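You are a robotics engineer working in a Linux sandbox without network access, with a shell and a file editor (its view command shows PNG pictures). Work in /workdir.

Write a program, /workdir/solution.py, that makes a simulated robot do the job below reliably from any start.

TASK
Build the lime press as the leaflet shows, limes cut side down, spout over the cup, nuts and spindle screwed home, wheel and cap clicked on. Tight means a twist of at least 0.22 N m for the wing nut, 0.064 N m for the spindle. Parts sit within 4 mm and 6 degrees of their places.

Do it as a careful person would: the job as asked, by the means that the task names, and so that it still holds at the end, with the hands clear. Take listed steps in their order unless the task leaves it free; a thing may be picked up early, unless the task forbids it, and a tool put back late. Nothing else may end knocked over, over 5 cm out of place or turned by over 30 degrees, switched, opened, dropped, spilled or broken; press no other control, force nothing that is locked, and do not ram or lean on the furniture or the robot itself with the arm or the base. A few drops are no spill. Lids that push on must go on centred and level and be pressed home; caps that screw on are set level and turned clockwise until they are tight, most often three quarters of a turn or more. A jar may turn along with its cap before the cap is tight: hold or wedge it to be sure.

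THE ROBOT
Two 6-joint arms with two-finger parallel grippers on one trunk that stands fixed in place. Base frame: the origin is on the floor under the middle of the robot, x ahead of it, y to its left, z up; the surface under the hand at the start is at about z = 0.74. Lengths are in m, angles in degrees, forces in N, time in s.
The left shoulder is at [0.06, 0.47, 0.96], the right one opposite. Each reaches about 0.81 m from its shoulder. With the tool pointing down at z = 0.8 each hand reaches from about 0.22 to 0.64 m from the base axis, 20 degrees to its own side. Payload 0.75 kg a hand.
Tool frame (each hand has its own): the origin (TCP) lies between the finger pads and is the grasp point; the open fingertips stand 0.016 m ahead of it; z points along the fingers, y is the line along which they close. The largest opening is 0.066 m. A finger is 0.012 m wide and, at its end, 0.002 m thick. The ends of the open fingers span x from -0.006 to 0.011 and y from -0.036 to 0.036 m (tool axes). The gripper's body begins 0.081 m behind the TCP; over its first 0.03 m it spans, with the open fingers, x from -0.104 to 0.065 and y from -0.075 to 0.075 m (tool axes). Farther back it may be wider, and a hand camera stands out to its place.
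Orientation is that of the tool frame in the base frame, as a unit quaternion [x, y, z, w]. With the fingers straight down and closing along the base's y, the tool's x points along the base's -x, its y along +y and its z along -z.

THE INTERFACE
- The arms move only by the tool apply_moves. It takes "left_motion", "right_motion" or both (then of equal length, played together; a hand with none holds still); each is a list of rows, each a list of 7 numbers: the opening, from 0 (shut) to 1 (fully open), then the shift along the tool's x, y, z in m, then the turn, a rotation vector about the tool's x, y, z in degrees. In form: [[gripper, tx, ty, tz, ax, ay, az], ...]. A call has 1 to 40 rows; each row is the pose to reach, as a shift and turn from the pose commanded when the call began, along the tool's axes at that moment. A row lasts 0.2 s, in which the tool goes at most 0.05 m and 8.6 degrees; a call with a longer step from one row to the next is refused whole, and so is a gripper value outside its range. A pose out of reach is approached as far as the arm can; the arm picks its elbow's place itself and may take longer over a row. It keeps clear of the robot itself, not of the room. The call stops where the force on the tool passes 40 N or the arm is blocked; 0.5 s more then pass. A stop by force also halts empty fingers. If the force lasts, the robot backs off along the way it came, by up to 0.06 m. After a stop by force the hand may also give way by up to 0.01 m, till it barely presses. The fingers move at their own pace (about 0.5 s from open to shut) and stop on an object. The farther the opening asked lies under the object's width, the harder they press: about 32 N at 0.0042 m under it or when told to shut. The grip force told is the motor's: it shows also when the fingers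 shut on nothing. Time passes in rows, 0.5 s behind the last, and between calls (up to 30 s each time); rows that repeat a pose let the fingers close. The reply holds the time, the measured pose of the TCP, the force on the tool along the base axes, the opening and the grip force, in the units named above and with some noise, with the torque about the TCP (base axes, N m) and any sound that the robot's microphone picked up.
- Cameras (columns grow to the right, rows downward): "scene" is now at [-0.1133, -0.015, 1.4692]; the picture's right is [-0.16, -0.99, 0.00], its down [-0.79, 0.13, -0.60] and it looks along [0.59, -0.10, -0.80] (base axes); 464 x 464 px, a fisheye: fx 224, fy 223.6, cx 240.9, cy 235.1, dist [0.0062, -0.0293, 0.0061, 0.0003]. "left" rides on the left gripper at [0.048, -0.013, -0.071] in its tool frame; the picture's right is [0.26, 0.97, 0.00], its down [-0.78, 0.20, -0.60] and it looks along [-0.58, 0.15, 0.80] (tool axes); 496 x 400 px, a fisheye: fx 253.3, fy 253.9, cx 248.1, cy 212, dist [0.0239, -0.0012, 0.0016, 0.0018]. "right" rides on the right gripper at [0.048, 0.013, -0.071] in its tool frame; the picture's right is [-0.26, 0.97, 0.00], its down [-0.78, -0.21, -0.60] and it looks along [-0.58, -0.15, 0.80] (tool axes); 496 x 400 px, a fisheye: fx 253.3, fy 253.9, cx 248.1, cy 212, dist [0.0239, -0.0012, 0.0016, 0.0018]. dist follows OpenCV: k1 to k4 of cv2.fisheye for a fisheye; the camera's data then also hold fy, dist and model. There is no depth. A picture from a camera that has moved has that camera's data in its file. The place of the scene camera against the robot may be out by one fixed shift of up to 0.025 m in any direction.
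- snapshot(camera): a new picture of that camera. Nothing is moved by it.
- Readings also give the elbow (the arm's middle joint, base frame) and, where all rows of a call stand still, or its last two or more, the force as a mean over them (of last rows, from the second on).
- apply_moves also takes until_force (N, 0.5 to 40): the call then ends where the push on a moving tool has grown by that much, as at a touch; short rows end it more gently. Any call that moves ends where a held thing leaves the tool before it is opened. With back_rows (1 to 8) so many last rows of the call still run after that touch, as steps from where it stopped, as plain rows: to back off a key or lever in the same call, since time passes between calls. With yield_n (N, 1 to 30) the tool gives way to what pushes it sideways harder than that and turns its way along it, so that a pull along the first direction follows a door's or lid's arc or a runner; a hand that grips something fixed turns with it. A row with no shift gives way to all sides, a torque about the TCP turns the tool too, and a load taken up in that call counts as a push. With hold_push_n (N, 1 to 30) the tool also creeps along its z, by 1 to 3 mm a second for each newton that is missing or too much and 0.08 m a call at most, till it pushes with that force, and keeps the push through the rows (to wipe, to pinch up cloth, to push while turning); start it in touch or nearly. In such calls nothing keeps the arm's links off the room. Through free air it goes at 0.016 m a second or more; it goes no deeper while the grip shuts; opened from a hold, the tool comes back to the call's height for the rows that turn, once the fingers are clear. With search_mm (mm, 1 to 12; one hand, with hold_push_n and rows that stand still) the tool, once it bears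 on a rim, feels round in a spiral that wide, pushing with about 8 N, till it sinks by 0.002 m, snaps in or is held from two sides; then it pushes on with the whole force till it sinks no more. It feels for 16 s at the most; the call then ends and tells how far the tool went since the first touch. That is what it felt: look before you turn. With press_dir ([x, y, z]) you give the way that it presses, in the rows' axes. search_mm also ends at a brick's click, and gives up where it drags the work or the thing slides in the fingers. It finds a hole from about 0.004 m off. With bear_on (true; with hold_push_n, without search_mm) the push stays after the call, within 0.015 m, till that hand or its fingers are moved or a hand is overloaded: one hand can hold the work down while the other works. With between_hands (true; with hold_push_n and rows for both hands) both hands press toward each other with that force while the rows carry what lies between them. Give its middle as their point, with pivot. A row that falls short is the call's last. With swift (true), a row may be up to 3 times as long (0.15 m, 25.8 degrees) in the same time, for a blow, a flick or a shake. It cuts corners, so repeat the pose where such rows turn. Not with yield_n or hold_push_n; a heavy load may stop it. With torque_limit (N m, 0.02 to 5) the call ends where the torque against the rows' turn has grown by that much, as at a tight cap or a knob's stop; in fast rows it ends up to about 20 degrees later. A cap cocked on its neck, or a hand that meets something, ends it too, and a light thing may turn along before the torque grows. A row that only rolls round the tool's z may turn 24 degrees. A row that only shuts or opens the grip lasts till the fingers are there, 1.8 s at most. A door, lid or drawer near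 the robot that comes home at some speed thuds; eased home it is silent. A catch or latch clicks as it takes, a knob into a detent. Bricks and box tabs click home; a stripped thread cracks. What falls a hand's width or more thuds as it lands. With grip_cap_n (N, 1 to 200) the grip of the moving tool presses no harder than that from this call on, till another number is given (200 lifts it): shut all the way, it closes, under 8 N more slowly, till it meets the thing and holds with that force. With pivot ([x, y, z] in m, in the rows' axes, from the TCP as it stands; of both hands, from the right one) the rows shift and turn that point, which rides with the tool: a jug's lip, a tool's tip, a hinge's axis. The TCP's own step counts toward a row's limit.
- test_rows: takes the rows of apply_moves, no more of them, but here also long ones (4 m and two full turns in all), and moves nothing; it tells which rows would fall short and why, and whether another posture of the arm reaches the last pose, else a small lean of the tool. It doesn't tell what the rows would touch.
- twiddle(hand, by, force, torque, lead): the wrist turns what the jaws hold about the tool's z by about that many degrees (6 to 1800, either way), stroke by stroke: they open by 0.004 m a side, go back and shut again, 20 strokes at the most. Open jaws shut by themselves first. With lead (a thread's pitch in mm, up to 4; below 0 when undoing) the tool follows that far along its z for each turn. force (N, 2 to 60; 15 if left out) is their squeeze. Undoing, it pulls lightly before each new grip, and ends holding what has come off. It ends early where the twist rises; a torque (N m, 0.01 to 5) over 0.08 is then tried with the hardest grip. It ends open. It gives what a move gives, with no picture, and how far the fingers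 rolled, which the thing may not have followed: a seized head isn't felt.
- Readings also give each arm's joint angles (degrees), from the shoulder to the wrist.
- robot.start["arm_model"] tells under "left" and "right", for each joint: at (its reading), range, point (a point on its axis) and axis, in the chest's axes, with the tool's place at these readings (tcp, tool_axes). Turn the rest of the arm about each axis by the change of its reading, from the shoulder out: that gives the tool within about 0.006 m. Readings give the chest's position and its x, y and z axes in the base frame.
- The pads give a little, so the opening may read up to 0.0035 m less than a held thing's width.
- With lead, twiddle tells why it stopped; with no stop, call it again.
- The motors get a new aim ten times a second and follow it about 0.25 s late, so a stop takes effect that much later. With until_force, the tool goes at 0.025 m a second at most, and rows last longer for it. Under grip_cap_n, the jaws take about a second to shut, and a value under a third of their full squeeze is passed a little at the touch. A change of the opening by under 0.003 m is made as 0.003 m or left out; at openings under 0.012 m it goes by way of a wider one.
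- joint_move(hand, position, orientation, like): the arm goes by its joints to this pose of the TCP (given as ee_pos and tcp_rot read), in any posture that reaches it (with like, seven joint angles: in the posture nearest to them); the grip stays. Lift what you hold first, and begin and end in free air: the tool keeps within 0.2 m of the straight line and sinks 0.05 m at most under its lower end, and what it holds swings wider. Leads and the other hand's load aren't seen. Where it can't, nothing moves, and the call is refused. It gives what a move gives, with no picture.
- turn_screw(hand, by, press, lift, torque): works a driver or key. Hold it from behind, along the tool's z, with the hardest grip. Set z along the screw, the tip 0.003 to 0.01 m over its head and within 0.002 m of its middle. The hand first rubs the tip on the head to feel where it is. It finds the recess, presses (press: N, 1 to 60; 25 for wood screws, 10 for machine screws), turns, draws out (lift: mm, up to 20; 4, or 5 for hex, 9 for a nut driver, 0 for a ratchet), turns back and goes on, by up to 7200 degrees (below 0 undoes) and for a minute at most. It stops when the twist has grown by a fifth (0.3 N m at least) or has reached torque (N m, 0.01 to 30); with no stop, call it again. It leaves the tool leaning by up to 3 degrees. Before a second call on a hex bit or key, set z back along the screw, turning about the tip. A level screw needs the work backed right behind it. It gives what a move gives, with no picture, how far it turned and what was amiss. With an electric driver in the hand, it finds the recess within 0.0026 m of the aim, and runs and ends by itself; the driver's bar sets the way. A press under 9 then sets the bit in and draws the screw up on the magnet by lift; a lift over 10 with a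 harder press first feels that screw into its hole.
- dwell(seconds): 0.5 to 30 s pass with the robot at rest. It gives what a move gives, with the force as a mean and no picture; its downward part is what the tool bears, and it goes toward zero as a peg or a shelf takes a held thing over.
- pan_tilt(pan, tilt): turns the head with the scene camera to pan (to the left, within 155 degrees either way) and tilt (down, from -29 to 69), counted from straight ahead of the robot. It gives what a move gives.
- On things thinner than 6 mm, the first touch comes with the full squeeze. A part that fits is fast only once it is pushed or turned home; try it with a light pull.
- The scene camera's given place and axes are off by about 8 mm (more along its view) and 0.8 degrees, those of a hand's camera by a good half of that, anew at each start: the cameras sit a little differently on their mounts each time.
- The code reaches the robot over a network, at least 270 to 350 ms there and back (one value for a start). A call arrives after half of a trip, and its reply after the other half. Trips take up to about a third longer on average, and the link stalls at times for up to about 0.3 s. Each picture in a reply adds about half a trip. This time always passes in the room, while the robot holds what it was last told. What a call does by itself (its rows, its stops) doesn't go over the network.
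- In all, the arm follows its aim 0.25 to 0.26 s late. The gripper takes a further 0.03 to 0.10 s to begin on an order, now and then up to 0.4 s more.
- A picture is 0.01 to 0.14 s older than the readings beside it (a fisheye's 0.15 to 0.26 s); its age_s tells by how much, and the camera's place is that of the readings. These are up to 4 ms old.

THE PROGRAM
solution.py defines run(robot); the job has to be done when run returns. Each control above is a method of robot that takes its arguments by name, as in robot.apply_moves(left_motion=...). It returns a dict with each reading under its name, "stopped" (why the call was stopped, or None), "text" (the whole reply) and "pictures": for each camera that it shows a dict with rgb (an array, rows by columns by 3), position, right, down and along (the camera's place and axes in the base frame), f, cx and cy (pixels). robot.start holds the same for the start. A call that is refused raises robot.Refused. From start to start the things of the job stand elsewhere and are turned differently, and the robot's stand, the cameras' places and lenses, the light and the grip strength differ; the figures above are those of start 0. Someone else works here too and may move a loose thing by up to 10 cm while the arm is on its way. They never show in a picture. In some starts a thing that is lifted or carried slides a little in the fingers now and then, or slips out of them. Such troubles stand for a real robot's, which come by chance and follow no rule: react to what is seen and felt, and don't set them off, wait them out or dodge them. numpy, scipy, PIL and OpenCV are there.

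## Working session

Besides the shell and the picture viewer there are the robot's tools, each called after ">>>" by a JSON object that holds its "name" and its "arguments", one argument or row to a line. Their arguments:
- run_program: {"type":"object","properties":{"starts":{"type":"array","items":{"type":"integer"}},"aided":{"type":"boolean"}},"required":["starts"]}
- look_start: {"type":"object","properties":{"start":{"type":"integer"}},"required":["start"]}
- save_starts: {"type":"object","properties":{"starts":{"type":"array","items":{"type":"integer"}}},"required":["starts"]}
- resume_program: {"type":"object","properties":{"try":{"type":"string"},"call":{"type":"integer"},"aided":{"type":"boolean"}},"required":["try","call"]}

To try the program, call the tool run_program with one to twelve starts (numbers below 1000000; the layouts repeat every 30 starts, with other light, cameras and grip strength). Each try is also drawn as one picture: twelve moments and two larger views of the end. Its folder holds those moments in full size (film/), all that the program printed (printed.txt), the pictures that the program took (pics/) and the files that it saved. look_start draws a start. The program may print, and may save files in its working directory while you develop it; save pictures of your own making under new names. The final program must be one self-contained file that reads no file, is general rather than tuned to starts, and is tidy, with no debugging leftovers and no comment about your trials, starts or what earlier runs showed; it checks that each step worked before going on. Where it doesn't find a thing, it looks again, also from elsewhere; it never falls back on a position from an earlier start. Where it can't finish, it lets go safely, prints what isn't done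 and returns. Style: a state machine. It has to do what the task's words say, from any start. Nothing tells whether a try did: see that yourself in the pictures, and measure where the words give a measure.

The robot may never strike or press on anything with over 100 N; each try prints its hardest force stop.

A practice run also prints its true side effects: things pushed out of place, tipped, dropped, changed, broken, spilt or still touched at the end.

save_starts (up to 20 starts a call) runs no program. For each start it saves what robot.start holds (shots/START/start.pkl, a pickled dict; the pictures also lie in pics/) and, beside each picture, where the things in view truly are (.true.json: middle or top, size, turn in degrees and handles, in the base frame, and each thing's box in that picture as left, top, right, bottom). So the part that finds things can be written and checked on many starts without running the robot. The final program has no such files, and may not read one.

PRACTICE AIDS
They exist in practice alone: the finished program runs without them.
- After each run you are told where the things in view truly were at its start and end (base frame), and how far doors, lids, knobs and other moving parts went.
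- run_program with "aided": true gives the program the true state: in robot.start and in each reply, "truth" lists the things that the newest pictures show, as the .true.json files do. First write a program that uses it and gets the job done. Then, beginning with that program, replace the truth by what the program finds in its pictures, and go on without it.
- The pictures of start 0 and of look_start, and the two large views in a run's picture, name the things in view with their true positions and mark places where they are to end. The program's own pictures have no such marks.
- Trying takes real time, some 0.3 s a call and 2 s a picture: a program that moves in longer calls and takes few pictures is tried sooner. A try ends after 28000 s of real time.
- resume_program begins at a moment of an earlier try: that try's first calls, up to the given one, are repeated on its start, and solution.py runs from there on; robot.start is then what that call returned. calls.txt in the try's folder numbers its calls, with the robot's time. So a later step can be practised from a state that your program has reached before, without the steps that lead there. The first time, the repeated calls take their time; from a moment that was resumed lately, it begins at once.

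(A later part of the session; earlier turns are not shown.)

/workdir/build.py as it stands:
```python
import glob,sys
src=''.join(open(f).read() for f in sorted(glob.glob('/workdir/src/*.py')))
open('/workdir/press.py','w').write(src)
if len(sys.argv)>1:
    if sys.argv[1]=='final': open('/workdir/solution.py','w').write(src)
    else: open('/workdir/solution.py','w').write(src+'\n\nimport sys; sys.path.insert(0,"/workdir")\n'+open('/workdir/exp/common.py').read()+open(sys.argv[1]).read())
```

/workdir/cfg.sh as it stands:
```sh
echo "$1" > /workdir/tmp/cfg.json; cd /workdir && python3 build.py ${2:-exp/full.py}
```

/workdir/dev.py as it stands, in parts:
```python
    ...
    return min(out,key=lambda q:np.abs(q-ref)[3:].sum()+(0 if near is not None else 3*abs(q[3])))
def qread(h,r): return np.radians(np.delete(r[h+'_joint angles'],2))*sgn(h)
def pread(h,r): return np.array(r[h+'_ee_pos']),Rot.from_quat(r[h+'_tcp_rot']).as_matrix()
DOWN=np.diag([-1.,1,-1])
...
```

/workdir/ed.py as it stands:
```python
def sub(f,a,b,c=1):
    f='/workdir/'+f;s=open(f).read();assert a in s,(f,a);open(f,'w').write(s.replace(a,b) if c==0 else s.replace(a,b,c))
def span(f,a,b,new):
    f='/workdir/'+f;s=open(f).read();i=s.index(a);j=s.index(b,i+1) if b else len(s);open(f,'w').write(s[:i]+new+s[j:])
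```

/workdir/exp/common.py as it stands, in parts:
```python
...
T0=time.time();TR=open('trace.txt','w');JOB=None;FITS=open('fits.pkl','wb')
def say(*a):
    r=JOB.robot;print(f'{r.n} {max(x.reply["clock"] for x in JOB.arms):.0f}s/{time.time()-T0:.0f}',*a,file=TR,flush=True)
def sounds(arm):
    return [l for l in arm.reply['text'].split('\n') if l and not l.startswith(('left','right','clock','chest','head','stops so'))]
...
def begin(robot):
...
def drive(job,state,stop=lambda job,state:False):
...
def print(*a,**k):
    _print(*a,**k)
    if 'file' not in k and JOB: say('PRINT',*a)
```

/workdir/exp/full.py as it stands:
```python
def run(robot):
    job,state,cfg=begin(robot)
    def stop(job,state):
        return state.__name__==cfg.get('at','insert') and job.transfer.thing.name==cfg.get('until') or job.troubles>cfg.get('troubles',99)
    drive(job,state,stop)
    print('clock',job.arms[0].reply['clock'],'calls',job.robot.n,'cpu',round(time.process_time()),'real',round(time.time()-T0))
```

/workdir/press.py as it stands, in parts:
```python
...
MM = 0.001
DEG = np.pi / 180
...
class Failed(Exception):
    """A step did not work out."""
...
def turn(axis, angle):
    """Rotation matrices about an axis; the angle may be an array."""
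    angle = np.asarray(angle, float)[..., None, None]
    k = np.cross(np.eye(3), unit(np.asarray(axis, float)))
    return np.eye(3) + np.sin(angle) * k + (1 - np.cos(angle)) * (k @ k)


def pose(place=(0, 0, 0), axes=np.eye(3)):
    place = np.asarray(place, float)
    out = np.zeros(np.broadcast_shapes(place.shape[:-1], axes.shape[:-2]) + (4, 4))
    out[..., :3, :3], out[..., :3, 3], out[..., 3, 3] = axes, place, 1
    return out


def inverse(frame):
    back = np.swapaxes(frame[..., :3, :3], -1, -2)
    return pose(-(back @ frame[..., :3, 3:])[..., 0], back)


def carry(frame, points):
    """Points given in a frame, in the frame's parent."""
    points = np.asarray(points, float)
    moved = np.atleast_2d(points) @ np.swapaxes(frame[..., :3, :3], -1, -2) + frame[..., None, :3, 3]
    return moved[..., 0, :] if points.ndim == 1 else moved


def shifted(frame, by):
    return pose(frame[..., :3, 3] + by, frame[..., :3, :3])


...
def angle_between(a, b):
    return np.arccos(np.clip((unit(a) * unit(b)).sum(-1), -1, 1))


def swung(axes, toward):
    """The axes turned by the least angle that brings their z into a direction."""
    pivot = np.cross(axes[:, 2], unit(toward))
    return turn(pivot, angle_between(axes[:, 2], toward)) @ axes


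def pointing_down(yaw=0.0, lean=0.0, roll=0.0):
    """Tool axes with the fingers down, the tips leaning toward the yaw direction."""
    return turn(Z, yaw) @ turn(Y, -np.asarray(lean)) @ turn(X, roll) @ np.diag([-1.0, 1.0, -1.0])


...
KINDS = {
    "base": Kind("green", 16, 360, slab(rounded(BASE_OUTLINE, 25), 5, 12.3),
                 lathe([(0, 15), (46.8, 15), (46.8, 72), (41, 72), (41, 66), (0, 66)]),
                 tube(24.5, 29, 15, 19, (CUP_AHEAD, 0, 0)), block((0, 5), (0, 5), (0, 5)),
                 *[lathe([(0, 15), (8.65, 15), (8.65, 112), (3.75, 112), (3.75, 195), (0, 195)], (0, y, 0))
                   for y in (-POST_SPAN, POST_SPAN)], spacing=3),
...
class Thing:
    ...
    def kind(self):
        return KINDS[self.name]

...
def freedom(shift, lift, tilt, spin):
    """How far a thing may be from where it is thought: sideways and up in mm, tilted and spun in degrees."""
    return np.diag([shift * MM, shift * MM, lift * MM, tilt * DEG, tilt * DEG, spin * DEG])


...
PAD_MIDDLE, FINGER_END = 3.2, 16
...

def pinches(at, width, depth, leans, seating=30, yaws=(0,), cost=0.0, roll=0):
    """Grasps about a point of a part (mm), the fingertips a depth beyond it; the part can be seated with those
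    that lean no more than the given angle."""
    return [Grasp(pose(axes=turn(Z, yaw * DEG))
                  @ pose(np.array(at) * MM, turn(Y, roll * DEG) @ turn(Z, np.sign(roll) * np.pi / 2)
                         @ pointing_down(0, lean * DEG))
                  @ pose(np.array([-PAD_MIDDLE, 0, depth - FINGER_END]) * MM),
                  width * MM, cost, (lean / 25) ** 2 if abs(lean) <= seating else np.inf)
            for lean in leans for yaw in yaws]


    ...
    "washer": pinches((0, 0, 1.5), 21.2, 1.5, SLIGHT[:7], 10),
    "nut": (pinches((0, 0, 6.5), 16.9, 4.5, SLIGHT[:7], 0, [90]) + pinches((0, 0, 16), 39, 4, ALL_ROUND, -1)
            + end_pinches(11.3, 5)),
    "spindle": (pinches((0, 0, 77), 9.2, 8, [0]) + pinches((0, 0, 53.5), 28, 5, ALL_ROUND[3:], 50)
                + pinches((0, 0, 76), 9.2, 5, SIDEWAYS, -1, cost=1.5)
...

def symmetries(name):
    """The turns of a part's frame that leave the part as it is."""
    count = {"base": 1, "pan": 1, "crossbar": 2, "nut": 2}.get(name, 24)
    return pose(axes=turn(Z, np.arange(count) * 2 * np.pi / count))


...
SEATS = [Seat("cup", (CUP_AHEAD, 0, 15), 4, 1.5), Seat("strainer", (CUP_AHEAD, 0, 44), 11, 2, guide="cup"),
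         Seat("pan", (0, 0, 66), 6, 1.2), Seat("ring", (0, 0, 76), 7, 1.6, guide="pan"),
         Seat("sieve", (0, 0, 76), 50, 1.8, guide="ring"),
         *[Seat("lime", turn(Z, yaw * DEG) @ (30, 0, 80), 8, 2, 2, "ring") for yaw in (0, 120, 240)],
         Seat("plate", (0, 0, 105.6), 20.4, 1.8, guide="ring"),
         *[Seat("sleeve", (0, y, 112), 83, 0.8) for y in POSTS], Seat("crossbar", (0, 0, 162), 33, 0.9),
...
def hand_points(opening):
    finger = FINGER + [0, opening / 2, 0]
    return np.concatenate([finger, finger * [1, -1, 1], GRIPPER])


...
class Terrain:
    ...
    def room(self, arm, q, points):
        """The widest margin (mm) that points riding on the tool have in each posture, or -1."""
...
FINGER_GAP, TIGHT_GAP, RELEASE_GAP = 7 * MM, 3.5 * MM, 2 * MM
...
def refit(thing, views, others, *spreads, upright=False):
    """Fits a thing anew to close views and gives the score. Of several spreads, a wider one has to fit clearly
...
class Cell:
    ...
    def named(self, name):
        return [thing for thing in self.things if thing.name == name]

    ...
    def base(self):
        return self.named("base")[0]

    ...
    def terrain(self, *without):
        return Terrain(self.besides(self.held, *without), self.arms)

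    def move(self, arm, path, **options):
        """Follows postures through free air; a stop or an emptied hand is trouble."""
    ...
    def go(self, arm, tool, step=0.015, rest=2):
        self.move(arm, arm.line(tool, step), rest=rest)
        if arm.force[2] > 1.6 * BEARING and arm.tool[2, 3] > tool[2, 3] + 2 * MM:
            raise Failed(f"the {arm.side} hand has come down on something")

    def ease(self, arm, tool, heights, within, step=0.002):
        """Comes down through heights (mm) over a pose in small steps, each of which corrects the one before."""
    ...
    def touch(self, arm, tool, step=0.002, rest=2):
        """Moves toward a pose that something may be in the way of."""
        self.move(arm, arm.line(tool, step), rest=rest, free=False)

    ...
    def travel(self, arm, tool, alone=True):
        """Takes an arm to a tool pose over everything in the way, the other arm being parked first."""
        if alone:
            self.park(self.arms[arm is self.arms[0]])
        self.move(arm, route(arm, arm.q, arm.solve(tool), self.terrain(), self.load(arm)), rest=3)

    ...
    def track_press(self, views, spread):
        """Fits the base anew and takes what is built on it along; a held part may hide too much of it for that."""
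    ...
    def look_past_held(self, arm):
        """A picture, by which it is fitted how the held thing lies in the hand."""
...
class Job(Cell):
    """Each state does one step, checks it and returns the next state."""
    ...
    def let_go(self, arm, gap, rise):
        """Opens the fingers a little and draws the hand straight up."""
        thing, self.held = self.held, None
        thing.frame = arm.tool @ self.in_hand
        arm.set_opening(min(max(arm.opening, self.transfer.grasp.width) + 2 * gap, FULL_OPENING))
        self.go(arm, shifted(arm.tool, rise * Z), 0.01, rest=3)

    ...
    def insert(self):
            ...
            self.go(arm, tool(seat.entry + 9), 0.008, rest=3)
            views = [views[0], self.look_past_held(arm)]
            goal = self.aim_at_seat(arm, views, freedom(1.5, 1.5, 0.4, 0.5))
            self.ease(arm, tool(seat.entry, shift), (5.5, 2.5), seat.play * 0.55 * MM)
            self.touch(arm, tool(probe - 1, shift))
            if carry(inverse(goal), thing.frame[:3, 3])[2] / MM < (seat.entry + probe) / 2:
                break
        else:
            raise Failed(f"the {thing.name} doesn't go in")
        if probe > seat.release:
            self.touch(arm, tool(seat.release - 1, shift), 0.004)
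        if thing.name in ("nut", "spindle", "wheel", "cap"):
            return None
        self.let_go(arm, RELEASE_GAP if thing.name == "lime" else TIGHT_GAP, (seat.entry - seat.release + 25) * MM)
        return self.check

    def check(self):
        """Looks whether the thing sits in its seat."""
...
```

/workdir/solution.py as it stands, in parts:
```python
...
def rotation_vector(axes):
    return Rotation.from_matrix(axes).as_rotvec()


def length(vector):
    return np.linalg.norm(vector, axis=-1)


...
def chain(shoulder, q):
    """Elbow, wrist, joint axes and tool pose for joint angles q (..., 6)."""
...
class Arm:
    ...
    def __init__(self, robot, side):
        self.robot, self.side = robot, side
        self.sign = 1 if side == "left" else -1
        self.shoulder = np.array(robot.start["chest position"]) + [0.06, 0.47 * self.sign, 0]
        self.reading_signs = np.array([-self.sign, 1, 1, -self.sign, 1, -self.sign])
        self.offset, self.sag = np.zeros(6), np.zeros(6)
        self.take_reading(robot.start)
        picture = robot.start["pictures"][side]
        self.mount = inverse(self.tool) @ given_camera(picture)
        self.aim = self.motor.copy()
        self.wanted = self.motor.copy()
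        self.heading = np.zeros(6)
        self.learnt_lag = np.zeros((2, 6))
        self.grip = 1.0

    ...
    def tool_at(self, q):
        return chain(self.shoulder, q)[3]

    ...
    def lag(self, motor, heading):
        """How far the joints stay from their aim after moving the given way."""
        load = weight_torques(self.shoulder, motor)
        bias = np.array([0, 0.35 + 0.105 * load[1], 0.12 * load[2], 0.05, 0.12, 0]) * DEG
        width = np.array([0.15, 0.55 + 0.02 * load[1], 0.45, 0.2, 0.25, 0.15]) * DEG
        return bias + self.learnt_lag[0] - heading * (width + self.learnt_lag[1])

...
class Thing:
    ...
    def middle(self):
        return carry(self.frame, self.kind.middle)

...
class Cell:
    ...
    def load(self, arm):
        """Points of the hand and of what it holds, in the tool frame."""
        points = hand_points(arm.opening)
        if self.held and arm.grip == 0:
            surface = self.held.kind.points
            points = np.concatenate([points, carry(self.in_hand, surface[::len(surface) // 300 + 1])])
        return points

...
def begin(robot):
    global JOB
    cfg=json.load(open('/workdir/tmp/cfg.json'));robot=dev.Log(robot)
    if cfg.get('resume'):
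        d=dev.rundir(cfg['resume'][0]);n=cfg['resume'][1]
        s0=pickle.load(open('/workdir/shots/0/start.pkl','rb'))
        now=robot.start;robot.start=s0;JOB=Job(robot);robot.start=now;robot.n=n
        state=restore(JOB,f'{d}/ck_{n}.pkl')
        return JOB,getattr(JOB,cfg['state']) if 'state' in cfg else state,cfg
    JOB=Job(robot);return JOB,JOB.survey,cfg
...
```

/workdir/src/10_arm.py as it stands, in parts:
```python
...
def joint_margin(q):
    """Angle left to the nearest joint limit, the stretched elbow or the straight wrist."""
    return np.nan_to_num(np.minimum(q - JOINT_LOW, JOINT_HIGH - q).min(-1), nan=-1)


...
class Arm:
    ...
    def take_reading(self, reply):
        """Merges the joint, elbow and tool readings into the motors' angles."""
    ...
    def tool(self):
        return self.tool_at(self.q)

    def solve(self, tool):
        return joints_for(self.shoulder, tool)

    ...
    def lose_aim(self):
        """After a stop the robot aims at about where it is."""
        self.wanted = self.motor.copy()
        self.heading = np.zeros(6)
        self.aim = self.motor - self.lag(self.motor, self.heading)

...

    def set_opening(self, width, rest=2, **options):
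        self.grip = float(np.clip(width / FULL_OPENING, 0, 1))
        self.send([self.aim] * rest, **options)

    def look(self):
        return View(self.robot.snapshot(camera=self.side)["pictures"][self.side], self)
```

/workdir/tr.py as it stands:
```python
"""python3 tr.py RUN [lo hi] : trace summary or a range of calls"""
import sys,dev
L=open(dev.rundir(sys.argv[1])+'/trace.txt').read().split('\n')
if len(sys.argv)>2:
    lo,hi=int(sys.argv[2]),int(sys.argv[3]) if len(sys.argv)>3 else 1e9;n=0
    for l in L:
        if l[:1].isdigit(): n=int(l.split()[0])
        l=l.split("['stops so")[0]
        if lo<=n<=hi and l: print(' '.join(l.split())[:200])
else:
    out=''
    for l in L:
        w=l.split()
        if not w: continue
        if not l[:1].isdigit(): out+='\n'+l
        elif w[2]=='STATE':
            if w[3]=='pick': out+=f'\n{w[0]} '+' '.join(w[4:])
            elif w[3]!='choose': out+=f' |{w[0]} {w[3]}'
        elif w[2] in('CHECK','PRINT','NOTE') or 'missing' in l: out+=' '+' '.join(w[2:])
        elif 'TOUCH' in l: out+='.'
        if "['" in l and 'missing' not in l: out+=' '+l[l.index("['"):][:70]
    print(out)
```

```bash
cd /workdir && python3 - <<'E'
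from ed import *
f='src/55_grasps.py'
sub(f,"yaws=(0,), cost=0.0, roll=0):","yaws=(0,), cost=0.0, roll=0, pad=PAD_MIDDLE):")
sub(f,"np.array([-PAD_MIDDLE, 0, depth","np.array([-pad, 0, depth")
sub(f,"SLIGHT[:7], 0, [90])","SLIGHT[:7], 0, [90], pad=1)")
sub(f,"9.2, 8, [0])","9.2, 10, [0], pad=1)")
sub(f,"""

def symmetries(name):""",'''

def is_free(grasp, kind):
    """Whether nothing of a part but the place that is gripped comes against the fingers."""
    x, y, z = carry(inverse(grasp.tool), kind.points).T / MM
    back = FINGER_END - z
    beside = (back > 0) & (x > -1.3 - 0.38 * back) & (x < 9 + 0.27 * back) & (np.abs(y) < grasp.width / MM / 2 + 25)
    return (np.abs(y) - 0.1 * back)[beside].max() < grasp.width / MM / 2 + 1.2


GRASPS = {name: [grasp for grasp in grasps if is_free(grasp, KINDS[name])] for name, grasps in GRASPS.items()}


def symmetries(name):''')
sub('src/10_arm.py',"    def set_opening(",'''    def roll(self, angle, step, **options):
        """Turns the hand about its own axis alone; returns why the robot stopped, or None."""
        angles = np.linspace(0, angle, int(abs(angle) / step) + 2)[1:]
        rows = [[self.grip, 0, 0, 0, 0, 0, float(angle / DEG)] for angle in angles]
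        self.take_reading(self.robot.apply_moves(**{f"{self.side}_motion": rows}, **options))
        self.aim, self.wanted = (joints + [0, 0, 0, 0, 0, angle] for joints in (self.aim, self.wanted))
        if self.reply["stopped"]:
            self.lose_aim()
        return self.reply["stopped"]

    def set_opening(''')
f='src/80_job.py'
span(f,"        else:\n            raise Failed(f\"the {thing.name} doesn't go in\")","        self.let_go(arm, RELEASE_GAP",'''        else:
            raise Failed(f"the {thing.name} doesn't go in")
        if thing.name in ("nut", "spindle"):
            return self.screw
        if thing.name in ("wheel", "cap"):
            return self.click
        if probe > seat.release:
            self.touch(arm, tool(seat.release - 1, shift), 0.005)
''')
E
cat > exp/x1.py <<'E'
def height(job):
    return carry(inverse(job.base.frame),job.transfer.thing.frame[:3,3])[2]*1e3
def note(job,tag,arm):
    m=np.array(arm.reply[arm.side+'_moment']);say('NOTE',tag,f'h{height(job):.1f} q6={arm.motor[5]/DEG:.1f} lag{(arm.aim-arm.motor)[5]/DEG:.2f} Mz{m[2]:.2f} Fz{arm.force[2]:.1f} op{arm.opening*1e3:.1f}',(arm.reply['stopped'] or '')[:60],sounds(arm)[1 if arm.reply['stopped'] else 0:] or '')
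def sink(job,arm,most,force=8,step=3):
    t=arm.tool
    for d in np.arange(step,most+step,step):
        job.touch(arm,shifted(t,-d*MM*Z),0.0015,rest=1)
        if arm.force[2]>force or arm.tool[2,3]-t[2,3]+d*MM>3.5*MM: break
    note(job,'sunk',arm)
def screw(job):
    arm,thing,seat=job.transfer.arm,job.held,job.transfer.seat;nut=thing.name=='nut'
    sink(job,arm,14 if nut else 40)
    job.look_past_held(arm);note(job,'looked',arm)
    hold=GRASPS[thing.name][0].tool;top=hold[2,3]
    if not nut and angle_between(arm.tool[:3,2],-Z)>5*DEG:
        if height(job)>176:
            t=arm.tool;c=thing.frame[:3,3]
            for sweep in (90,70,50,30):
                q=arm.solve(np.array([pose(c)@pose(axes=turn(Z,-a*DEG))@pose(-c)@shifted(t,-(1.5+a/90)*MM*Z) for a in np.arange(5,sweep+1,5)]))
                if joint_margin(q).min()>0 and job.terrain(*job.named('crossbar')).room(arm,q,hand_points(arm.opening)).min()>=0: job.move(arm,q,free=False);break
            note(job,f'swung {sweep}',arm)
        job.let_go(arm,8*MM,0.05);v=[arm.look()]
        refit(thing,v,job.things,freedom(3,4,8,0));note(job,'free',arm)
        axes=pointing_down(np.arange(0,360,10)*DEG);ts=pose(thing.frame[:3,3]+top*Z,axes);q=arm.solve(ts);t=ts[np.nanargmin(np.abs(q[:,5]+100*DEG))]
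        arm.grip=.5;job.travel(arm,shifted(t,.03*Z));v=[arm.look()];job.track_press(v,freedom(4,2,.5,1));refit(thing,v,job.things,freedom(3,2,4,0))
        t[:3,3]=carry(thing.frame,top*Z);job.ease(arm,t,[20,4,0],1*MM,0.004);arm.set_opening(0)
        job.held=thing;job.in_hand=job.gripped=inverse(arm.tool)@thing.frame;note(job,'regripped',arm)
        sink(job,arm,40)
    wide=0.05 if nut else 0.024;limit=0.25 if nut else 0.09;first=True;tight=False
    for stroke in range(34 if nut else 16):
        sweep=180*DEG if nut else 300*DEG
        sweep=min(sweep,165*DEG-arm.motor[5]) if first else sweep
        slow=height(job)<183.2 if nut else height(job)<150
        n=max(1,int(round(sweep/DEG/45))) if slow else 1
        for k in range(n):
            tight=arm.roll(sweep/n,(6 if slow else 20)*DEG,torque_limit=limit);thing.frame=arm.tool@job.in_hand;note(job,f'stroke {stroke}.{k}',arm)
            if tight: break
        if tight:
            for lim in ((0.35,) if nut else (0.12,)):
                arm.roll(30*DEG,2*DEG,torque_limit=lim);thing.frame=arm.tool@job.in_hand;note(job,f'again {lim}',arm)
            break
        first=False;job.held=None;arm.set_opening(wide)
        back=-180*DEG if nut else -140*DEG-arm.motor[5]
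        if arm.motor[5]+back>-168*DEG: arm.roll(back,22*DEG)
        v=[arm.look()];job.track_press(v,freedom(2,1.5,.4,.5));refit(thing,v,job.things,freedom(1.5,3,1.5,6 if nut else 0));note(job,'seen',arm)
        t=pose(thing.frame[:3,3]+top*Z,swung(arm.tool[:3,:3],-Z));job.go(arm,t,0.002,rest=1)
        arm.set_opening(0);job.held=thing;job.in_hand=job.gripped=inverse(arm.tool)@thing.frame
        if stroke<2: job.touch(arm,shifted(t,-1.5*MM*Z))
    job.held=None;arm.set_opening(wide);job.go(arm,shifted(arm.tool,.03*Z),.01)
    v=[arm.look()];job.travel(arm,job.beside(arm,arm.tool,.005));v.append(arm.look());job.track_press(v,freedom(2,1.5,.4,.5));refit(thing,v,job.things,freedom(1.5,3,1.5,6));note(job,'end',arm)
    thing.seat=seat
    if not nut:
        for s,dz in zip(SEATS[-3:],(0,61,77)): s.place=(0,0,height(job)+dz)
    return job.choose
def click(job):
    arm,thing,seat=job.transfer.arm,job.held,job.transfer.seat
    sink(job,arm,seat.entry,force=9)
    job.look_past_held(arm);note(job,'looked',arm)
    job.let_go(arm,4*MM,0.03);v=[arm.look()];refit(thing,v,job.things,freedom(2,4,2,0));note(job,'free',arm)
    wheel=thing.name=='wheel';top=(16 if wheel else 17.8)+16
    t=pose(thing.frame[:3,3]+top*MM*Z,swung(arm.tool[:3,:3],-Z))@pose((-3.2*MM,0,0))
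    arm.set_opening(0.013 if wheel else 0);job.ease(arm,t,[14,3],.7*MM)
    for d in np.arange(0,20,2):
        job.touch(arm,shifted(t,-d*MM*Z),rest=1);note(job,f'press {d}',arm)
        if arm.force[2]>30: break
    job.go(arm,shifted(t,.02*Z));arm.set_opening(.066);v=[arm.look()];job.travel(arm,job.beside(arm,arm.tool,.005));v.append(arm.look());refit(thing,v,job.things,freedom(1.5,3,1.5,0));note(job,'end',arm)
    thing.seat=seat
    return job.choose
Job.screw=screw;Job.click=click
_insert=Job.insert
def insert(job):
    global HOPS
    name=job.held.name;all_=HOPS
    if name not in('nut','spindle','wheel','cap'): return _insert(job)
    HOPS=all_[:4]
    try: return _insert(job)
    except Failed as e:
        if "go in" not in str(e): raise
        say('NOTE blocked at entry');return job.screw if name in('nut','spindle') else job.click
    finally: HOPS=all_
Job.insert=insert
def run(robot):
    job,state,cfg=begin(robot)
    drive(job,state,lambda job,state:job.troubles>cfg.get('troubles',99))
    print('clock',job.arms[0].reply['clock'],'calls',job.robot.n,'cpu',round(time.process_time()),'real',round(time.time()-T0))
E
bash cfg.sh '{"resume":["024",532],"state":"choose","troubles":4}' exp/x1.py; python3 -c "
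import press as P;print({k:len(g) for k,g in P.GRASPS.items()})"; cat dry.py
```

```text
{'cup': 19, 'strainer': 10, 'pan': 283, 'ring': 14, 'sieve': 10, 'lime': 8, 'plate': 10, 'sleeve': 44, 'crossbar': 10, 'washer': 7, 'nut': 30, 'spindle': 41, 'wheel': 10, 'cap': 19}
"""kinematic dry run of the planners"""
import off,det,press as P,numpy as np,sys,time,pickle,cv2
from press import *
def draw(things,extra,out):
    h=P.height_map(things);im=cv2.applyColorMap(np.clip(np.sqrt(np.maximum(h,0))*5,0,255).astype(np.uint8),cv2.COLORMAP_TURBO)
    if extra is not None: im[extra]=im[extra]//2+100
    return cv2.resize(im[150:850,350:1600][::-1,::-1],None,fx=.4,fy=.4,interpolation=cv2.INTER_AREA)
def dry(k,verbose=False):
    arms,_=off.calibrated(off.survey_run(k));things=det.things(k);edge=pickle.load(open(f'tmp/det{k}.pkl','rb'))[1]
    base=things[0];ys=np.concatenate([t.points[:,1] for t in things]);area=np.array([[edge,min(ys)],[0.76,max(ys)+.17]])
    t0=time.time();frames=plan_drag(base,things,arms,area);cover=swept_cells(frames);c,holds=rod_holds(frames,arms,Terrain([t for t in things if t.name in FIXTURES],arms))
    line=f'{k}: base {base.frame[:2,3].round(2)} {bearing(base.frame[:3,0])/DEG:.0f} -> {frames[-1][:2,3].round(2)} {bearing(frames[-1][:3,0])/DEG:.0f} hold {c:.1f} awk {base_awkwardness(frames[-1],arms[0]):.1f} {time.time()-t0:.0f}s |'
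    im=[off.label(draw(things,cover,None),k)]
    Q={a.side:a.solve(pose((0.3,0.4*a.sign,1.03),pointing_down())) for a in arms}
    def do(th,seat,keep=None):
        others=[t for t in things if t is not th];terr=Terrain(others,arms);taken=terr.maps[0]>0
        if keep is not None: taken=taken|keep
        tr=plan_transfer(th,seat,base,arms,terr,staging_frames(th,arms,taken,area),keep is None)
        if tr.seat: tr.goal=tr.seat.on(base)@tr.end_turn
        a=tr.arm;t1=th.frame@tr.start_turn@tr.grasp.tool;t2=shifted(tr.goal,Z*(tr.seat.release*MM if tr.seat else 0))@tr.grasp.tool;hp=hand_points(opening_for(tr.grasp,TIGHT_GAP))
        q1=a.solve(shifted(t1,Z*.04));pickle.dump((Q[a.side],q1,[(t.name,t.frame) for t in things]),open(f'tmp/route{k}.pkl','wb'));r1=route(a,Q[a.side],q1,Terrain(things,arms),hp)
        q2=a.solve(shifted(t2,Z*(.03+((tr.seat.entry-tr.seat.release)*MM if tr.seat else 0))))
        r2=route(a,q1,q2,terr,np.concatenate([hp,carry(inverse(tr.grasp.tool),th.kind.points[::4])]));Q[a.side]=q2
        rm=[terr.room(a,a.solve(t)[None],hand_points(opening_for(tr.grasp,g)))[0] for t,g in((t1,TIGHT_GAP),(t2,RELEASE_GAP))]
        th.frame=tr.seat.on(base) if tr.seat else tr.goal;th.seat=tr.seat
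        ln=[angle_between(t[:3,2],-Z)/DEG for t in(t1,t2)]
        if verbose: print(th.name,a.side,'seat' if tr.seat else th.frame[:3,3],'lean',np.round(ln),'room',rm,'q',np.round(a.solve(t1)/DEG),np.round(a.solve(t2)/DEG),len(r1),len(r2),'top',a.tool_at(r2)[:,2,3].max().round(2))
        return f' {th.name}{a.side[0].upper()}'+(f'{max(ln):.0f}' if max(ln)>25 else '')+(f'!{min(rm)}' if min(rm)<4 else '')
    n=0
    try:
        for th in things:
            if th.name not in (*FIXTURES,'base') and cover[map_cells(th.points)].any(): line+=do(th,next(s for s in SEATS if s.name==th.name),cover);n+=1
        base.frame=frames[-1];line+=' ||';im.append(draw(things,None,None))
        for seat in SEATS:
            c=[t for t in things if t.name==seat.name and not t.seat]
            if not c: line+=f' NO-{seat.name}';continue
            th=min(c,key=lambda t:length(t.middle-arms[0].shoulder))
            for _ in range(4):
                s=do(th,seat);n+=1
                if verbose or not th.seat or '!' in s or s[-1].isdigit(): line+=s
                if th.seat: break
    except Failed as e:
        line+=f' FAILED {th.name} {e}'
        terr=Terrain([t for t in things if t is not th],arms);st=staging_frames(th,arms,terr.maps[0]>0,area)
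        line+=f' [at {th.frame[:3,3].round(3)} axis {th.frame[:3,2].round(2)} y {th.frame[:3,1].round(2)} pick {[grasp_costs(a,th.name,th.frame[None],terr)[0].min().round(1) for a in arms]} staging {len(st)} {[grasp_costs(a,th.name,st,terr)[0].min(initial=99).round(1) for a in arms]}]'.replace('np.float64','')
        im.append(draw(things,None,None))
    print(line,n,f'{time.time()-t0:.0f}s',flush=True)
    cv2.imwrite(f'tmp/dry{k}.png',np.hstack(im))
if __name__=='__main__':
    ks=eval(sys.argv[1])
    for k in ks:
        try: dry(k,len(ks)==1)
        except Failed as e: print(k,'FAILED',e)
```

```bash
cd /workdir && cat > mock.py <<'E'
"""python3 mock.py : runs solution.py (harness build) from the checkpoint in tmp/cfg.json on a kinematic mock; fits always succeed"""
import os,sys,json,pickle,numpy as np,time
sys.path.insert(0,'/workdir');os.makedirs('/workdir/runs/mock',exist_ok=True);os.chdir('/workdir/runs/mock')
import solution as S,dev
from scipy.spatial.transform import Rotation as Rot
class Refused(Exception): pass
class Mock:
    Refused=Refused
    def __init__(s):
        s.s0=pickle.load(open('/workdir/shots/0/start.pkl','rb'));s.start={'pictures':{}};s.clock=0;s.aim={};s.op={};s.rolled=0
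    def reply(s,stopped=None):
        r=dict(clock=s.clock,stopped=stopped,text='',pictures={})
        for a in S.JOB.arms:
            h=a.side;q=s.aim.setdefault(h,a.aim.copy());m=q+a.lag(q,a.heading)*1.0;e,_,_,t=S.chain(a.shoulder,m)
            r.update({h+'_joint angles':np.insert(m*a.reading_signs/S.DEG,2,0),h+'_ee_pos':t[:3,3],h+'_tcp_rot':Rot.from_matrix(t[:3,:3]).as_quat(),h+'_elbow':e,h+'_opening':s.op.setdefault(h,a.opening),h+'_grip_force':0,h+'_contact_force':[0,0,0],h+'_moment':[0,0,0]})
        return r
    def apply_moves(s,**kw):
        stop=None;s.clock+=.85
        for a in S.JOB.arms:
            rows=kw.get(a.side+'_motion')
            if not rows: continue
            json.dumps(kw);assert 1<=len(rows)<=40;rows=np.array(rows);assert np.isfinite(rows).all()
            q=s.aim.setdefault(a.side,a.aim.copy());T=a.tool_at(q)@S.pose(rows[:,1:4],Rot.from_rotvec(rows[:,4:],degrees=True).as_matrix())
            d=S.inverse(np.array([a.tool_at(q),*T[:-1]]))@T;pure=not rows[:,1:6].any()
            if S.length(d[:,:3,3]).max()>.05 or S.length(S.rotation_vector(d[:,:3,:3])).max()>(24 if pure else 8.6)*S.DEG: raise Refused('step')
            n=a.solve(T[-1]);n[5]=q[5]+rows[-1,6]*S.DEG if pure else n[5];assert np.isfinite(n).all() and abs(n[5])<181*S.DEG,n
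            s.aim[a.side]=n;s.clock+=.2*len(rows);t=S.JOB.transfer
            w=.0076 if not t else .0092 if t.thing.name=='spindle' and S.length(t.thing.middle[:2]-S.JOB.base.middle[:2])<.01 else t.grasp.width
            s.op[a.side]=rows[-1,0]*.066 if rows[-1,0]>0 else w-.0005
            if 'torque_limit' in kw:
                s.rolled+=rows[-1,6]
                if s.rolled>700: stop='torque';s.rolled=650 if s.rolled<2000 and rows[-1,6]>40 else 0
        return s.reply(stop)
    def joint_move(s,hand,position,orientation,like):
        a=S.JOB.arms[hand=='right'];s.aim[hand]=np.delete(like,2)*S.DEG*a.reading_signs;return s.reply()
    def snapshot(s,camera): s.clock+=.3;return {'pictures':{camera:s.s0['pictures'][camera]}}
S.fit_pose=lambda shape,frame,*a,**k:(frame.copy(),.5)
S.aim_spout=lambda *a:None
if __name__=='__main__': S.run(Mock())
E
python3 mock.py; python3 tr.py mock | cut -c1-330
```

```text
insert: the spindle isn't where it should be
click: the left arm has no free way
click: the left arm has no free way
click: the left arm has no free way
clock 1084.900000000002 calls 1087 cpu 36 real 34

532 right crossbar stage w30 lean10. |542 put_down.
549 left crossbar seat w30 lean0. |559 insert.. |569 check CHECK crossbar [ 0. -0. 0.] [-0.2 -0. 0. ] True
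573 right washer stage w21 lean0. |583 put_down.
590 left washer seat w21 lean0. |600 insert.. |610 check CHECK washer [0. 0. 0.] [ 0.2 -0. -0. ] True
614 right washer stage w21 lean0. |624 put_down.
631 left washer seat w21 lean0. |641 insert.. |651 check CHECK washer [-0. 0. 0.] [ 0.2 0.1 -0. ] True
655 right nut stage w39 lean50. |665 put_down.
672 left nut seat w17 lean0. |682 insert. |690 screw..... NOTE sunk h175.0 q6=-81.4 lag-0.01 Mz0.00 Fz0.0 op16.4 NOTE looked h175.0 q6=-81.4 lag-0.01 Mz0.00 Fz0.0 op16.4 NOTE stroke 0.0 h175.0 q6=-36.4 lag-0.01 Mz0.00 Fz0.0 op16.4 NOTE stroke 0.1 h175.0 q6=8.6 lag-0.01 Mz0.00 Fz0.0 op16.4 NOTE stroke 0.2 h175.0 q6=53.6 lag-0.01 
735 right nut stage w39 lean50. |745 put_down.
752 left nut seat w17 lean0. |766 insert. |777 screw..... NOTE sunk h158.2 q6=76.6 lag0.08 Mz0.00 Fz0.0 op16.4 NOTE looked h158.2 q6=76.6 lag0.08 Mz0.00 Fz0.0 op16.4 NOTE stroke 0.0 h158.2 q6=120.8 lag-0.08 Mz0.00 Fz0.0 op16.4 torque NOTE again 0.35 h146.6 q6=151.0 lag-0.25 Mz0.00 Fz0.0 op16.4 NOTE end h146.6 q6=149.9 lag-0.17 M
790 right spindle stage w28 lean110. |800 put_down.
807 left spindle seat w28 lean40. |825 insert PRINT insert: the spindle isn't where it should be |830 recover |832 search |837 locate [] missing []
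837 left spindle seat w9 lean0. |851 insert. |862 screw.............. NOTE sunk h110.5 q6=-2.9 lag-1.39 Mz0.00 Fz0.0 op8.7 NOTE looked h110.5 q6=-2.9 lag-1.39 Mz0.00 Fz0.0 op8.7 NOTE stroke 0.0 h110.5 q6=39.1 lag-1.03 Mz0.00 Fz0.0 op8.7 torque NOTE again 0.12 h98.1 q6=68.8 lag-0.72 Mz0.00 Fz0.0 op8.7 NOTE end h98.1 q6=67.0 lag-0
884 right wheel stage w56 lean20. |894 put_down.
901 left wheel seat w56 lean0. |919 insert. |930 click......... NOTE sunk h128.6 q6=71.3 lag-0.06 Mz0.00 Fz0.0 op55.3 NOTE looked h128.6 q6=71.3 lag-0.06 Mz0.00 Fz0.0 op55.3 NOTE free h128.6 q6=70.9 lag-0.04 Mz0.00 Fz0.0 op63.8. NOTE press 0 h128.6 q6=70.0 lag1.42 Mz0.00 Fz0.0 op13.0. NOTE press 2 h128.6 q6=70.0 lag1.41 Mz0.00 F
964 left wheel seat w56 lean10. |981 insert. |992 click......... NOTE sunk h128.6 q6=65.4 lag1.23 Mz0.00 Fz0.0 op55.3 NOTE looked h128.6 q6=65.4 lag1.23 Mz0.00 Fz0.0 op55.3 NOTE free h128.6 q6=65.7 lag2.34 Mz0.00 Fz0.0 op63.8. NOTE press 0 h128.6 q6=70.4 lag2.36 Mz0.00 Fz0.0 op13.0. NOTE press 2 h128.6 q6=70.4 lag2.34 Mz0.00 Fz0
1026 left wheel seat w56 lean10. |1043 insert. |1054 click......... NOTE sunk h128.6 q6=79.7 lag2.29 Mz0.00 Fz0.0 op55.3 NOTE looked h128.6 q6=79.7 lag2.29 Mz0.00 Fz0.0 op55.3 NOTE free h128.6 q6=78.5 lag1.21 Mz0.00 Fz0.0 op63.8. NOTE press 0 h128.6 q6=69.7 lag2.36 Mz0.00 Fz0.0 op13.0. NOTE press 2 h128.6 q6=69.7 lag2.34 Mz0.00 
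```

```bash
cd /workdir && sed -i 's/165\*DEG-arm.motor\[5\]) if first/max(135*DEG-arm.motor[5],10*DEG)) if first/; s/else 300\*DEG/else 280*DEG/' exp/x1.py && sed -i "s/        elif w\[2\] in('CHECK','PRINT','NOTE') or/        elif w[2]=='NOTE': out+='\\\\n   '+w[0]+' '+' '.join(w[3:]);continue\n        elif w[2] in('CHECK','PRINT') or/; s/    for l in L:\n        w=l.split()//" tr.py && sed -i "s/        w=l.split()/        l=l.split(\"['stops so\")[0];w=l.split()/" tr.py && bash cfg.sh '{"resume":["024",532],"state":"choose","troubles":4}' exp/x1.py; python3 tr.py mock | head -12 | cut -c1-200
```

```text
532 right crossbar stage w30 lean10. |542 put_down.
549 left crossbar seat w30 lean0. |559 insert.. |569 check CHECK crossbar [ 0. -0. 0.] [-0.2 -0. 0. ] True
573 right washer stage w21 lean0. |583 put_down.
590 left washer seat w21 lean0. |600 insert.. |610 check CHECK washer [0. 0. 0.] [ 0.2 -0. -0. ] True
614 right washer stage w21 lean0. |624 put_down.
631 left washer seat w21 lean0. |641 insert.. |651 check CHECK washer [-0. 0. 0.] [ 0.2 0.1 -0. ] True
655 right nut stage w39 lean50. |665 put_down.
672 left nut seat w17 lean0. |682 insert. |690 screw.....
   695 sunk h175.0 q6=-81.4 lag-0.01 Mz0.00 Fz0.0 op16.4
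   696 looked h175.0 q6=-81.4 lag-0.01 Mz0.00 Fz0.0 op16.4
   697 stroke 0.0 h175.0 q6=-36.4 lag-0.01 Mz0.00 Fz0.0 op16.4
```

>>> {"name": "resume_program", "arguments": {
  "try": "024_start0",
  "call": 532
}}

```text
start 0: the program ran to its end; ended at 2462 s after 599 calls; force stops 0; side effects: none; picture: runs/025_start0/film.png
truly, at the start (base frame, m): screw press base middle [0.397, 0.083, 0.837], turned -88.0 degrees; juice cup middle [0.22, -0.076, 0.76], turned 32.0 degrees; pip strainer middle [0.262, 0.252, 0.751], turned -103.0 degrees; juice pan middle [0.433, 0.302, 0.754], turned -85.0 degrees; slotted press ring middle [0.464, 0.468, 0.765], turned 86.0 degrees; brass sieve middle [0.311, 0.543, 0.752], turned -69.0 degrees; lime half middle [0.226, 0.108, 0.753], turned 24.0 degrees; lime half middle [0.223, -0.21, 0.761], turned 65.0 degrees; lime half middle [0.446, -0.39, 0.753], turned 23.0 degrees; press plate middle [0.237, 0.391, 0.759], turned -97.0 degrees; crossbar middle [0.365, -0.211, 0.75], turned -90.0 degrees; brass sleeve middle [0.54, 0.011, 0.765], turned 100.0 degrees; washer middle [0.447, -0.22, 0.757], turned -90.0 degrees; brass sleeve middle [0.316, -0.175, 0.765], turned 30.0 degrees; washer middle [0.447, -0.26, 0.757], turned -90.0 degrees; wing nut middle [0.369, -0.455, 0.748], turned -150.0 degrees
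truly, at the end (base frame, m): screw press base middle [0.425, 0.215, 0.837], turned -123.0 degrees; juice cup middle [0.367, 0.252, 0.774], turned -6.0 degrees; pip strainer middle [0.368, 0.253, 0.794], turned -90.0 degrees; juice pan middle [0.448, 0.201, 0.82], turned -123.0 degrees; slotted press ring middle [0.461, 0.191, 0.841], turned 3.0 degrees; press plate middle [0.463, 0.191, 0.865], turned -99.0 degrees; crossbar middle [0.461, 0.193, 0.912], turned 57.0 degrees; wing nut middle [0.511, 0.271, 0.932], turned 31.0 degrees; hand wheel middle [0.229, -0.385, 0.748], turned 62.0 degrees; end cap middle [0.363, -0.07, 0.749], turned -89.0 degrees; small lime board middle [0.252, -0.235, 0.744], turned -90.0 degrees; parts board middle [0.476, -0.2, 0.757], turned -90.0 degrees
put_down: the spindle isn't where it should be
insert: the spindle isn't where it should be
not done: spindle, wheel, cap
clock 2462.3 calls 1131 cpu 87 real 1732
```

```bash
cd /workdir; python3 tr.py 025 | cut -c1-230
```

```text
532 right crossbar stage w30 lean10. |543 put_down.
551 left crossbar seat w30 lean0. |561 insert.. |571 check CHECK crossbar [-1.4 3.2 9.6] [ 5. -1.4 -1.1] False
575 left crossbar seat w30 lean0. |584 insert... |604 check CHECK crossbar [ 0.1 -1. -0.6] [-0.3 -0.1 0.2] True
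608 right washer stage w21 lean0. |618 put_down.
625 left washer seat w21 lean0. |638 insert.. |650 check CHECK washer [-0.1 -0.2 -0.1] [ 0.3 0. -0. ] True
654 right washer stage w21 lean0. |664 put_down.
671 left washer seat w21 lean0. |682 insert.. |692 check CHECK washer [-0.1 0.2 -0.3] [0.2 0.2 0. ] True
696 right nut stage w39 lean50. |706 put_down.
713 left nut seat w17 lean0. |723 insert. |732 screw...
   735 sunk h187.6 q6=-69.2 lag-0.16 Mz-0.08 Fz11.7 op15.3
   736 looked h187.0 q6=-69.2 lag-0.16 Mz-0.08 Fz11.7 op15.3
   737 stroke 0.0 h185.7 q6=109.7 lag0.94 Mz0.03 Fz12.7 op15.0
   740 seen h187.2 q6=-68.8 lag-0.57 Mz0.02 Fz-0.9 op49.6.
   744 stroke 1.0 h186.9 q6=110.6 lag0.69 Mz0.03 Fz-0.3 op14.6
   747 seen h187.3 q6=-68.3 lag-0.38 Mz0.01 Fz-2.8 op49.6.
   751 stroke 2.0 h186.5 q6=110.7 lag0.69 Mz0.00 Fz12.8 op14.6
   754 seen h185.6 q6=-68.2 lag-0.43 Mz-0.03 Fz1.2 op49.6
   757 stroke 3.0 h185.1 q6=112.0 lag0.44 Mz0.02 Fz-0.4 op14.6
   760 seen h185.9 q6=-67.4 lag-0.22 Mz0.01 Fz-1.7 op49.6
   763 stroke 4.0 h185.4 q6=112.1 lag0.70 Mz0.05 Fz-3.3 op14.6
   766 seen h184.5 q6=-66.8 lag-0.41 Mz-0.03 Fz-0.9 op49.6
   769 stroke 5.0 h183.8 q6=112.9 lag0.77 Mz0.05 Fz2.0 op15.0
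   772 seen h183.9 q6=-65.9 lag-0.36 Mz0.00 Fz3.7 op50.0
   775 stroke 6.0 h183.5 q6=113.2 lag0.89 Mz0.07 Fz-0.7 op14.6
   778 seen h183.3 q6=-65.7 lag-0.20 Mz-0.03 Fz1.8 op49.6
   781 stroke 7.0 h183.0 q6=113.7 lag0.90 Mz0.09 Fz-5.2 op15.0
   784 seen h183.0 q6=-65.2 lag-0.21 Mz0.01 Fz-4.5 op49.6
   787 stroke 8.0 h183.0 q6=-20.8 lag0.63 Mz0.10 Fz0.3 op15.0
   788 stroke 8.1 h182.9 q6=24.2 lag0.61 Mz0.05 Fz0.5 op15.0
   789 stroke 8.2 h182.9 q6=69.3 lag0.53 Mz0.03 Fz-1.7 op15.0
   790 stroke 8.3 h182.5 q6=114.3 lag0.51 Mz0.06 Fz0.6 op15.0
   793 seen h181.7 q6=-65.1 lag-0.07 Mz-0.01 Fz-0.7 op50.0
   796 stroke 9.0 h181.2 q6=-20.3 lag0.57 Mz0.10 Fz4.6 op14.6
   797 stroke 9.1 h181.1 q6=24.8 lag0.46 Mz0.04 Fz3.9 op14.6
   798 stroke 9.2 h181.0 q6=69.7 lag0.57 Mz0.07 Fz0.3 op14.6
   799 stroke 9.3 h180.9 q6=114.6 lag0.66 Mz0.01 Fz0.0 op14.6
   802 seen h181.5 q6=-64.4 lag-0.32 Mz-0.02 Fz4.0 op49.6
   805 stroke 10.0 h181.4 q6=-19.8 lag0.64 Mz0.06 Fz0.1 op15.0
   806 stroke 10.1 h181.4 q6=25.1 lag0.74 Mz0.03 Fz1.2 op14.6
   807 stroke 10.2 h181.2 q6=70.4 lag0.43 Mz0.05 Fz1.2 op15.0
   808 stroke 10.3 h181.1 q6=115.1 lag0.71 Mz0.03 Fz0.3 op14.6
   811 seen h181.1 q6=-63.9 lag-0.29 Mz-0.04 Fz0.2 op49.6
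   814 stroke 11.0 h180.9 q6=-19.2 lag0.45 Mz0.01 Fz0.1 op15.0
   815 stroke 11.1 h180.7 q6=25.8 lag0.53 Mz0.06 Fz0.0 op15.0
   816 stroke 11.2 h180.7 q6=70.9 lag0.40 Mz0.04 Fz-0.5 op15.0
   817 stroke 11.3 h180.6 q6=115.4 lag0.91 Mz0.14 Fz1.1 op15.0
   820 seen h179.7 q6=-63.4 lag-0.26 Mz-0.02 Fz-2.6 op49.6
   823 stroke 12.0 h179.4 q6=-29.8 lag0.09 Mz0.05 Fz-0.1 op15.0 stopped in row 7 (left hand): the torque grew by the amount
   824 again 0.35 h179.4 q6=-27.3 lag0.09 Mz0.05 Fz0.4 op15.0 stopped in row 4 (left hand): the torque grew by the amount
   829 end h180.3 q6=-23.0 lag-0.08 Mz0.00 Fz3.0 op50.0
829 right nut stage w39 lean50. |841 put_down.
850 left nut seat w17 lean0. |860 insert. |868 screw...
   871 sunk h187.1 q6=75.6 lag-0.25 Mz-0.03 Fz10.4 op16.0
   872 looked h188.3 q6=75.6 lag-0.25 Mz-0.03 Fz10.4 op16.0
   873 stroke 0.0 h187.7 q6=134.2 lag0.56 Mz0.08 Fz10.1 op16.0
   876 seen h188.5 q6=-44.6 lag-0.67 Mz0.01 Fz-2.1 op50.0.
   880 stroke 1.0 h187.9 q6=136.2 lag0.50 Mz0.03 Fz5.6 op15.6
   883 seen h188.1 q6=-42.7 lag-0.57 Mz-0.04 Fz-0.1 op49.6.
   887 stroke 2.0 h187.5 q6=136.6 lag0.34 Mz0.03 Fz2.4 op15.6
   890 seen h187.8 q6=-42.4 lag-0.69 Mz0.00 Fz-0.5 op49.6
   893 stroke 3.0 h187.3 q6=137.3 lag0.43 Mz0.06 Fz0.0 op15.6
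   896 seen h186.9 q6=-41.7 lag-0.63 Mz0.02 Fz1.8 op49.6
   899 stroke 4.0 h186.4 q6=137.7 lag0.61 Mz0.03 Fz0.0 op14.6
   902 seen h186.2 q6=-41.0 lag-0.69 Mz-0.06 Fz1.0 op49.6
   905 stroke 5.0 h185.6 q6=138.8 lag0.25 Mz0.02 Fz-0.6 op14.6
   908 seen h185.7 q6=-40.5 lag-0.48 Mz-0.02 Fz-2.0 op49.6
   911 stroke 6.0 h185.0 q6=139.0 lag0.42 Mz0.06 Fz0.5 op15.0
   914 seen h184.7 q6=-39.9 lag-0.65 Mz0.02 Fz-2.8 op50.0
   917 stroke 7.0 h184.2 q6=139.7 lag0.49 Mz0.05 Fz-0.7 op14.6
   920 seen h184.4 q6=-39.4 lag-0.38 Mz0.00 Fz0.3 op49.6
   923 stroke 8.0 h183.8 q6=139.8 lag0.66 Mz0.00 Fz0.5 op14.6
   926 seen h184.2 q6=-39.0 lag-0.51 Mz0.02 Fz-1.0 op49.6
   929 stroke 9.0 h183.7 q6=140.6 lag0.20 Mz-0.01 Fz-1.4 op15.0
   932 seen h183.9 q6=-38.5 lag-0.71 Mz-0.01 Fz-0.3 op49.6
   935 stroke 10.0 h183.3 q6=141.1 lag0.27 Mz0.01 Fz3.5 op14.6
   938 seen h182.8 q6=-37.7 lag-0.86 Mz-0.01 Fz1.8 op49.6
   941 stroke 11.0 h182.6 q6=6.9 lag0.35 Mz0.02 Fz-0.6 op15.0
   942 stroke 11.1 h182.5 q6=51.8 lag0.45 Mz0.04 Fz-0.2 op15.0
   943 stroke 11.2 h182.5 q6=96.7 lag0.48 Mz0.08 Fz-0.5 op15.0
   944 stroke 11.3 h182.5 q6=141.9 lag0.34 Mz0.10 Fz-2.2 op15.0
   947 seen h182.7 q6=-37.2 lag-0.54 Mz0.01 Fz-1.7 op49.6
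   950 stroke 12.0 h182.6 q6=7.5 lag0.11 Mz0.07 Fz-1.8 op15.0
   951 stroke 12.1 h182.4 q6=52.6 lag0.06 Mz0.04 Fz-1.8 op15.0
   952 stroke 12.2 h182.5 q6=96.8 lag0.84 Mz0.16 Fz-3.7 op15.0
   953 stroke 12.3 h182.5 q6=133.2 lag-0.17 Mz0.03 Fz-0.4 op15.0 stopped in row 8 (left hand): the torque grew by the amount
   954 again 0.35 h182.5 q6=135.1 lag-0.17 Mz0.08 Fz-0.5 op15.0 stopped in row 4 (left hand): the torque grew by the amount
   959 end h181.7 q6=133.7 lag-0.60 Mz0.07 Fz3.9 op50.0
959 right spindle stage w28 lean110. |969 put_down ['stopped in row 12 (right hand): the held thing left the tool; the co PRINT put_down: the spindle isn't where it should be |970 recover |972 search |976 locate [] missing ['spind
988 right spindle stage w28 lean110. |997 put_down.
1005 left spindle seat w28 lean40. |1018 insert ['heard: thud', 'stopped in row 33 (left hand): the held thing left th PRINT insert: the spindle isn't where it should be |1019 recover |1020 search |1024 locate [] missing ['spindle
```

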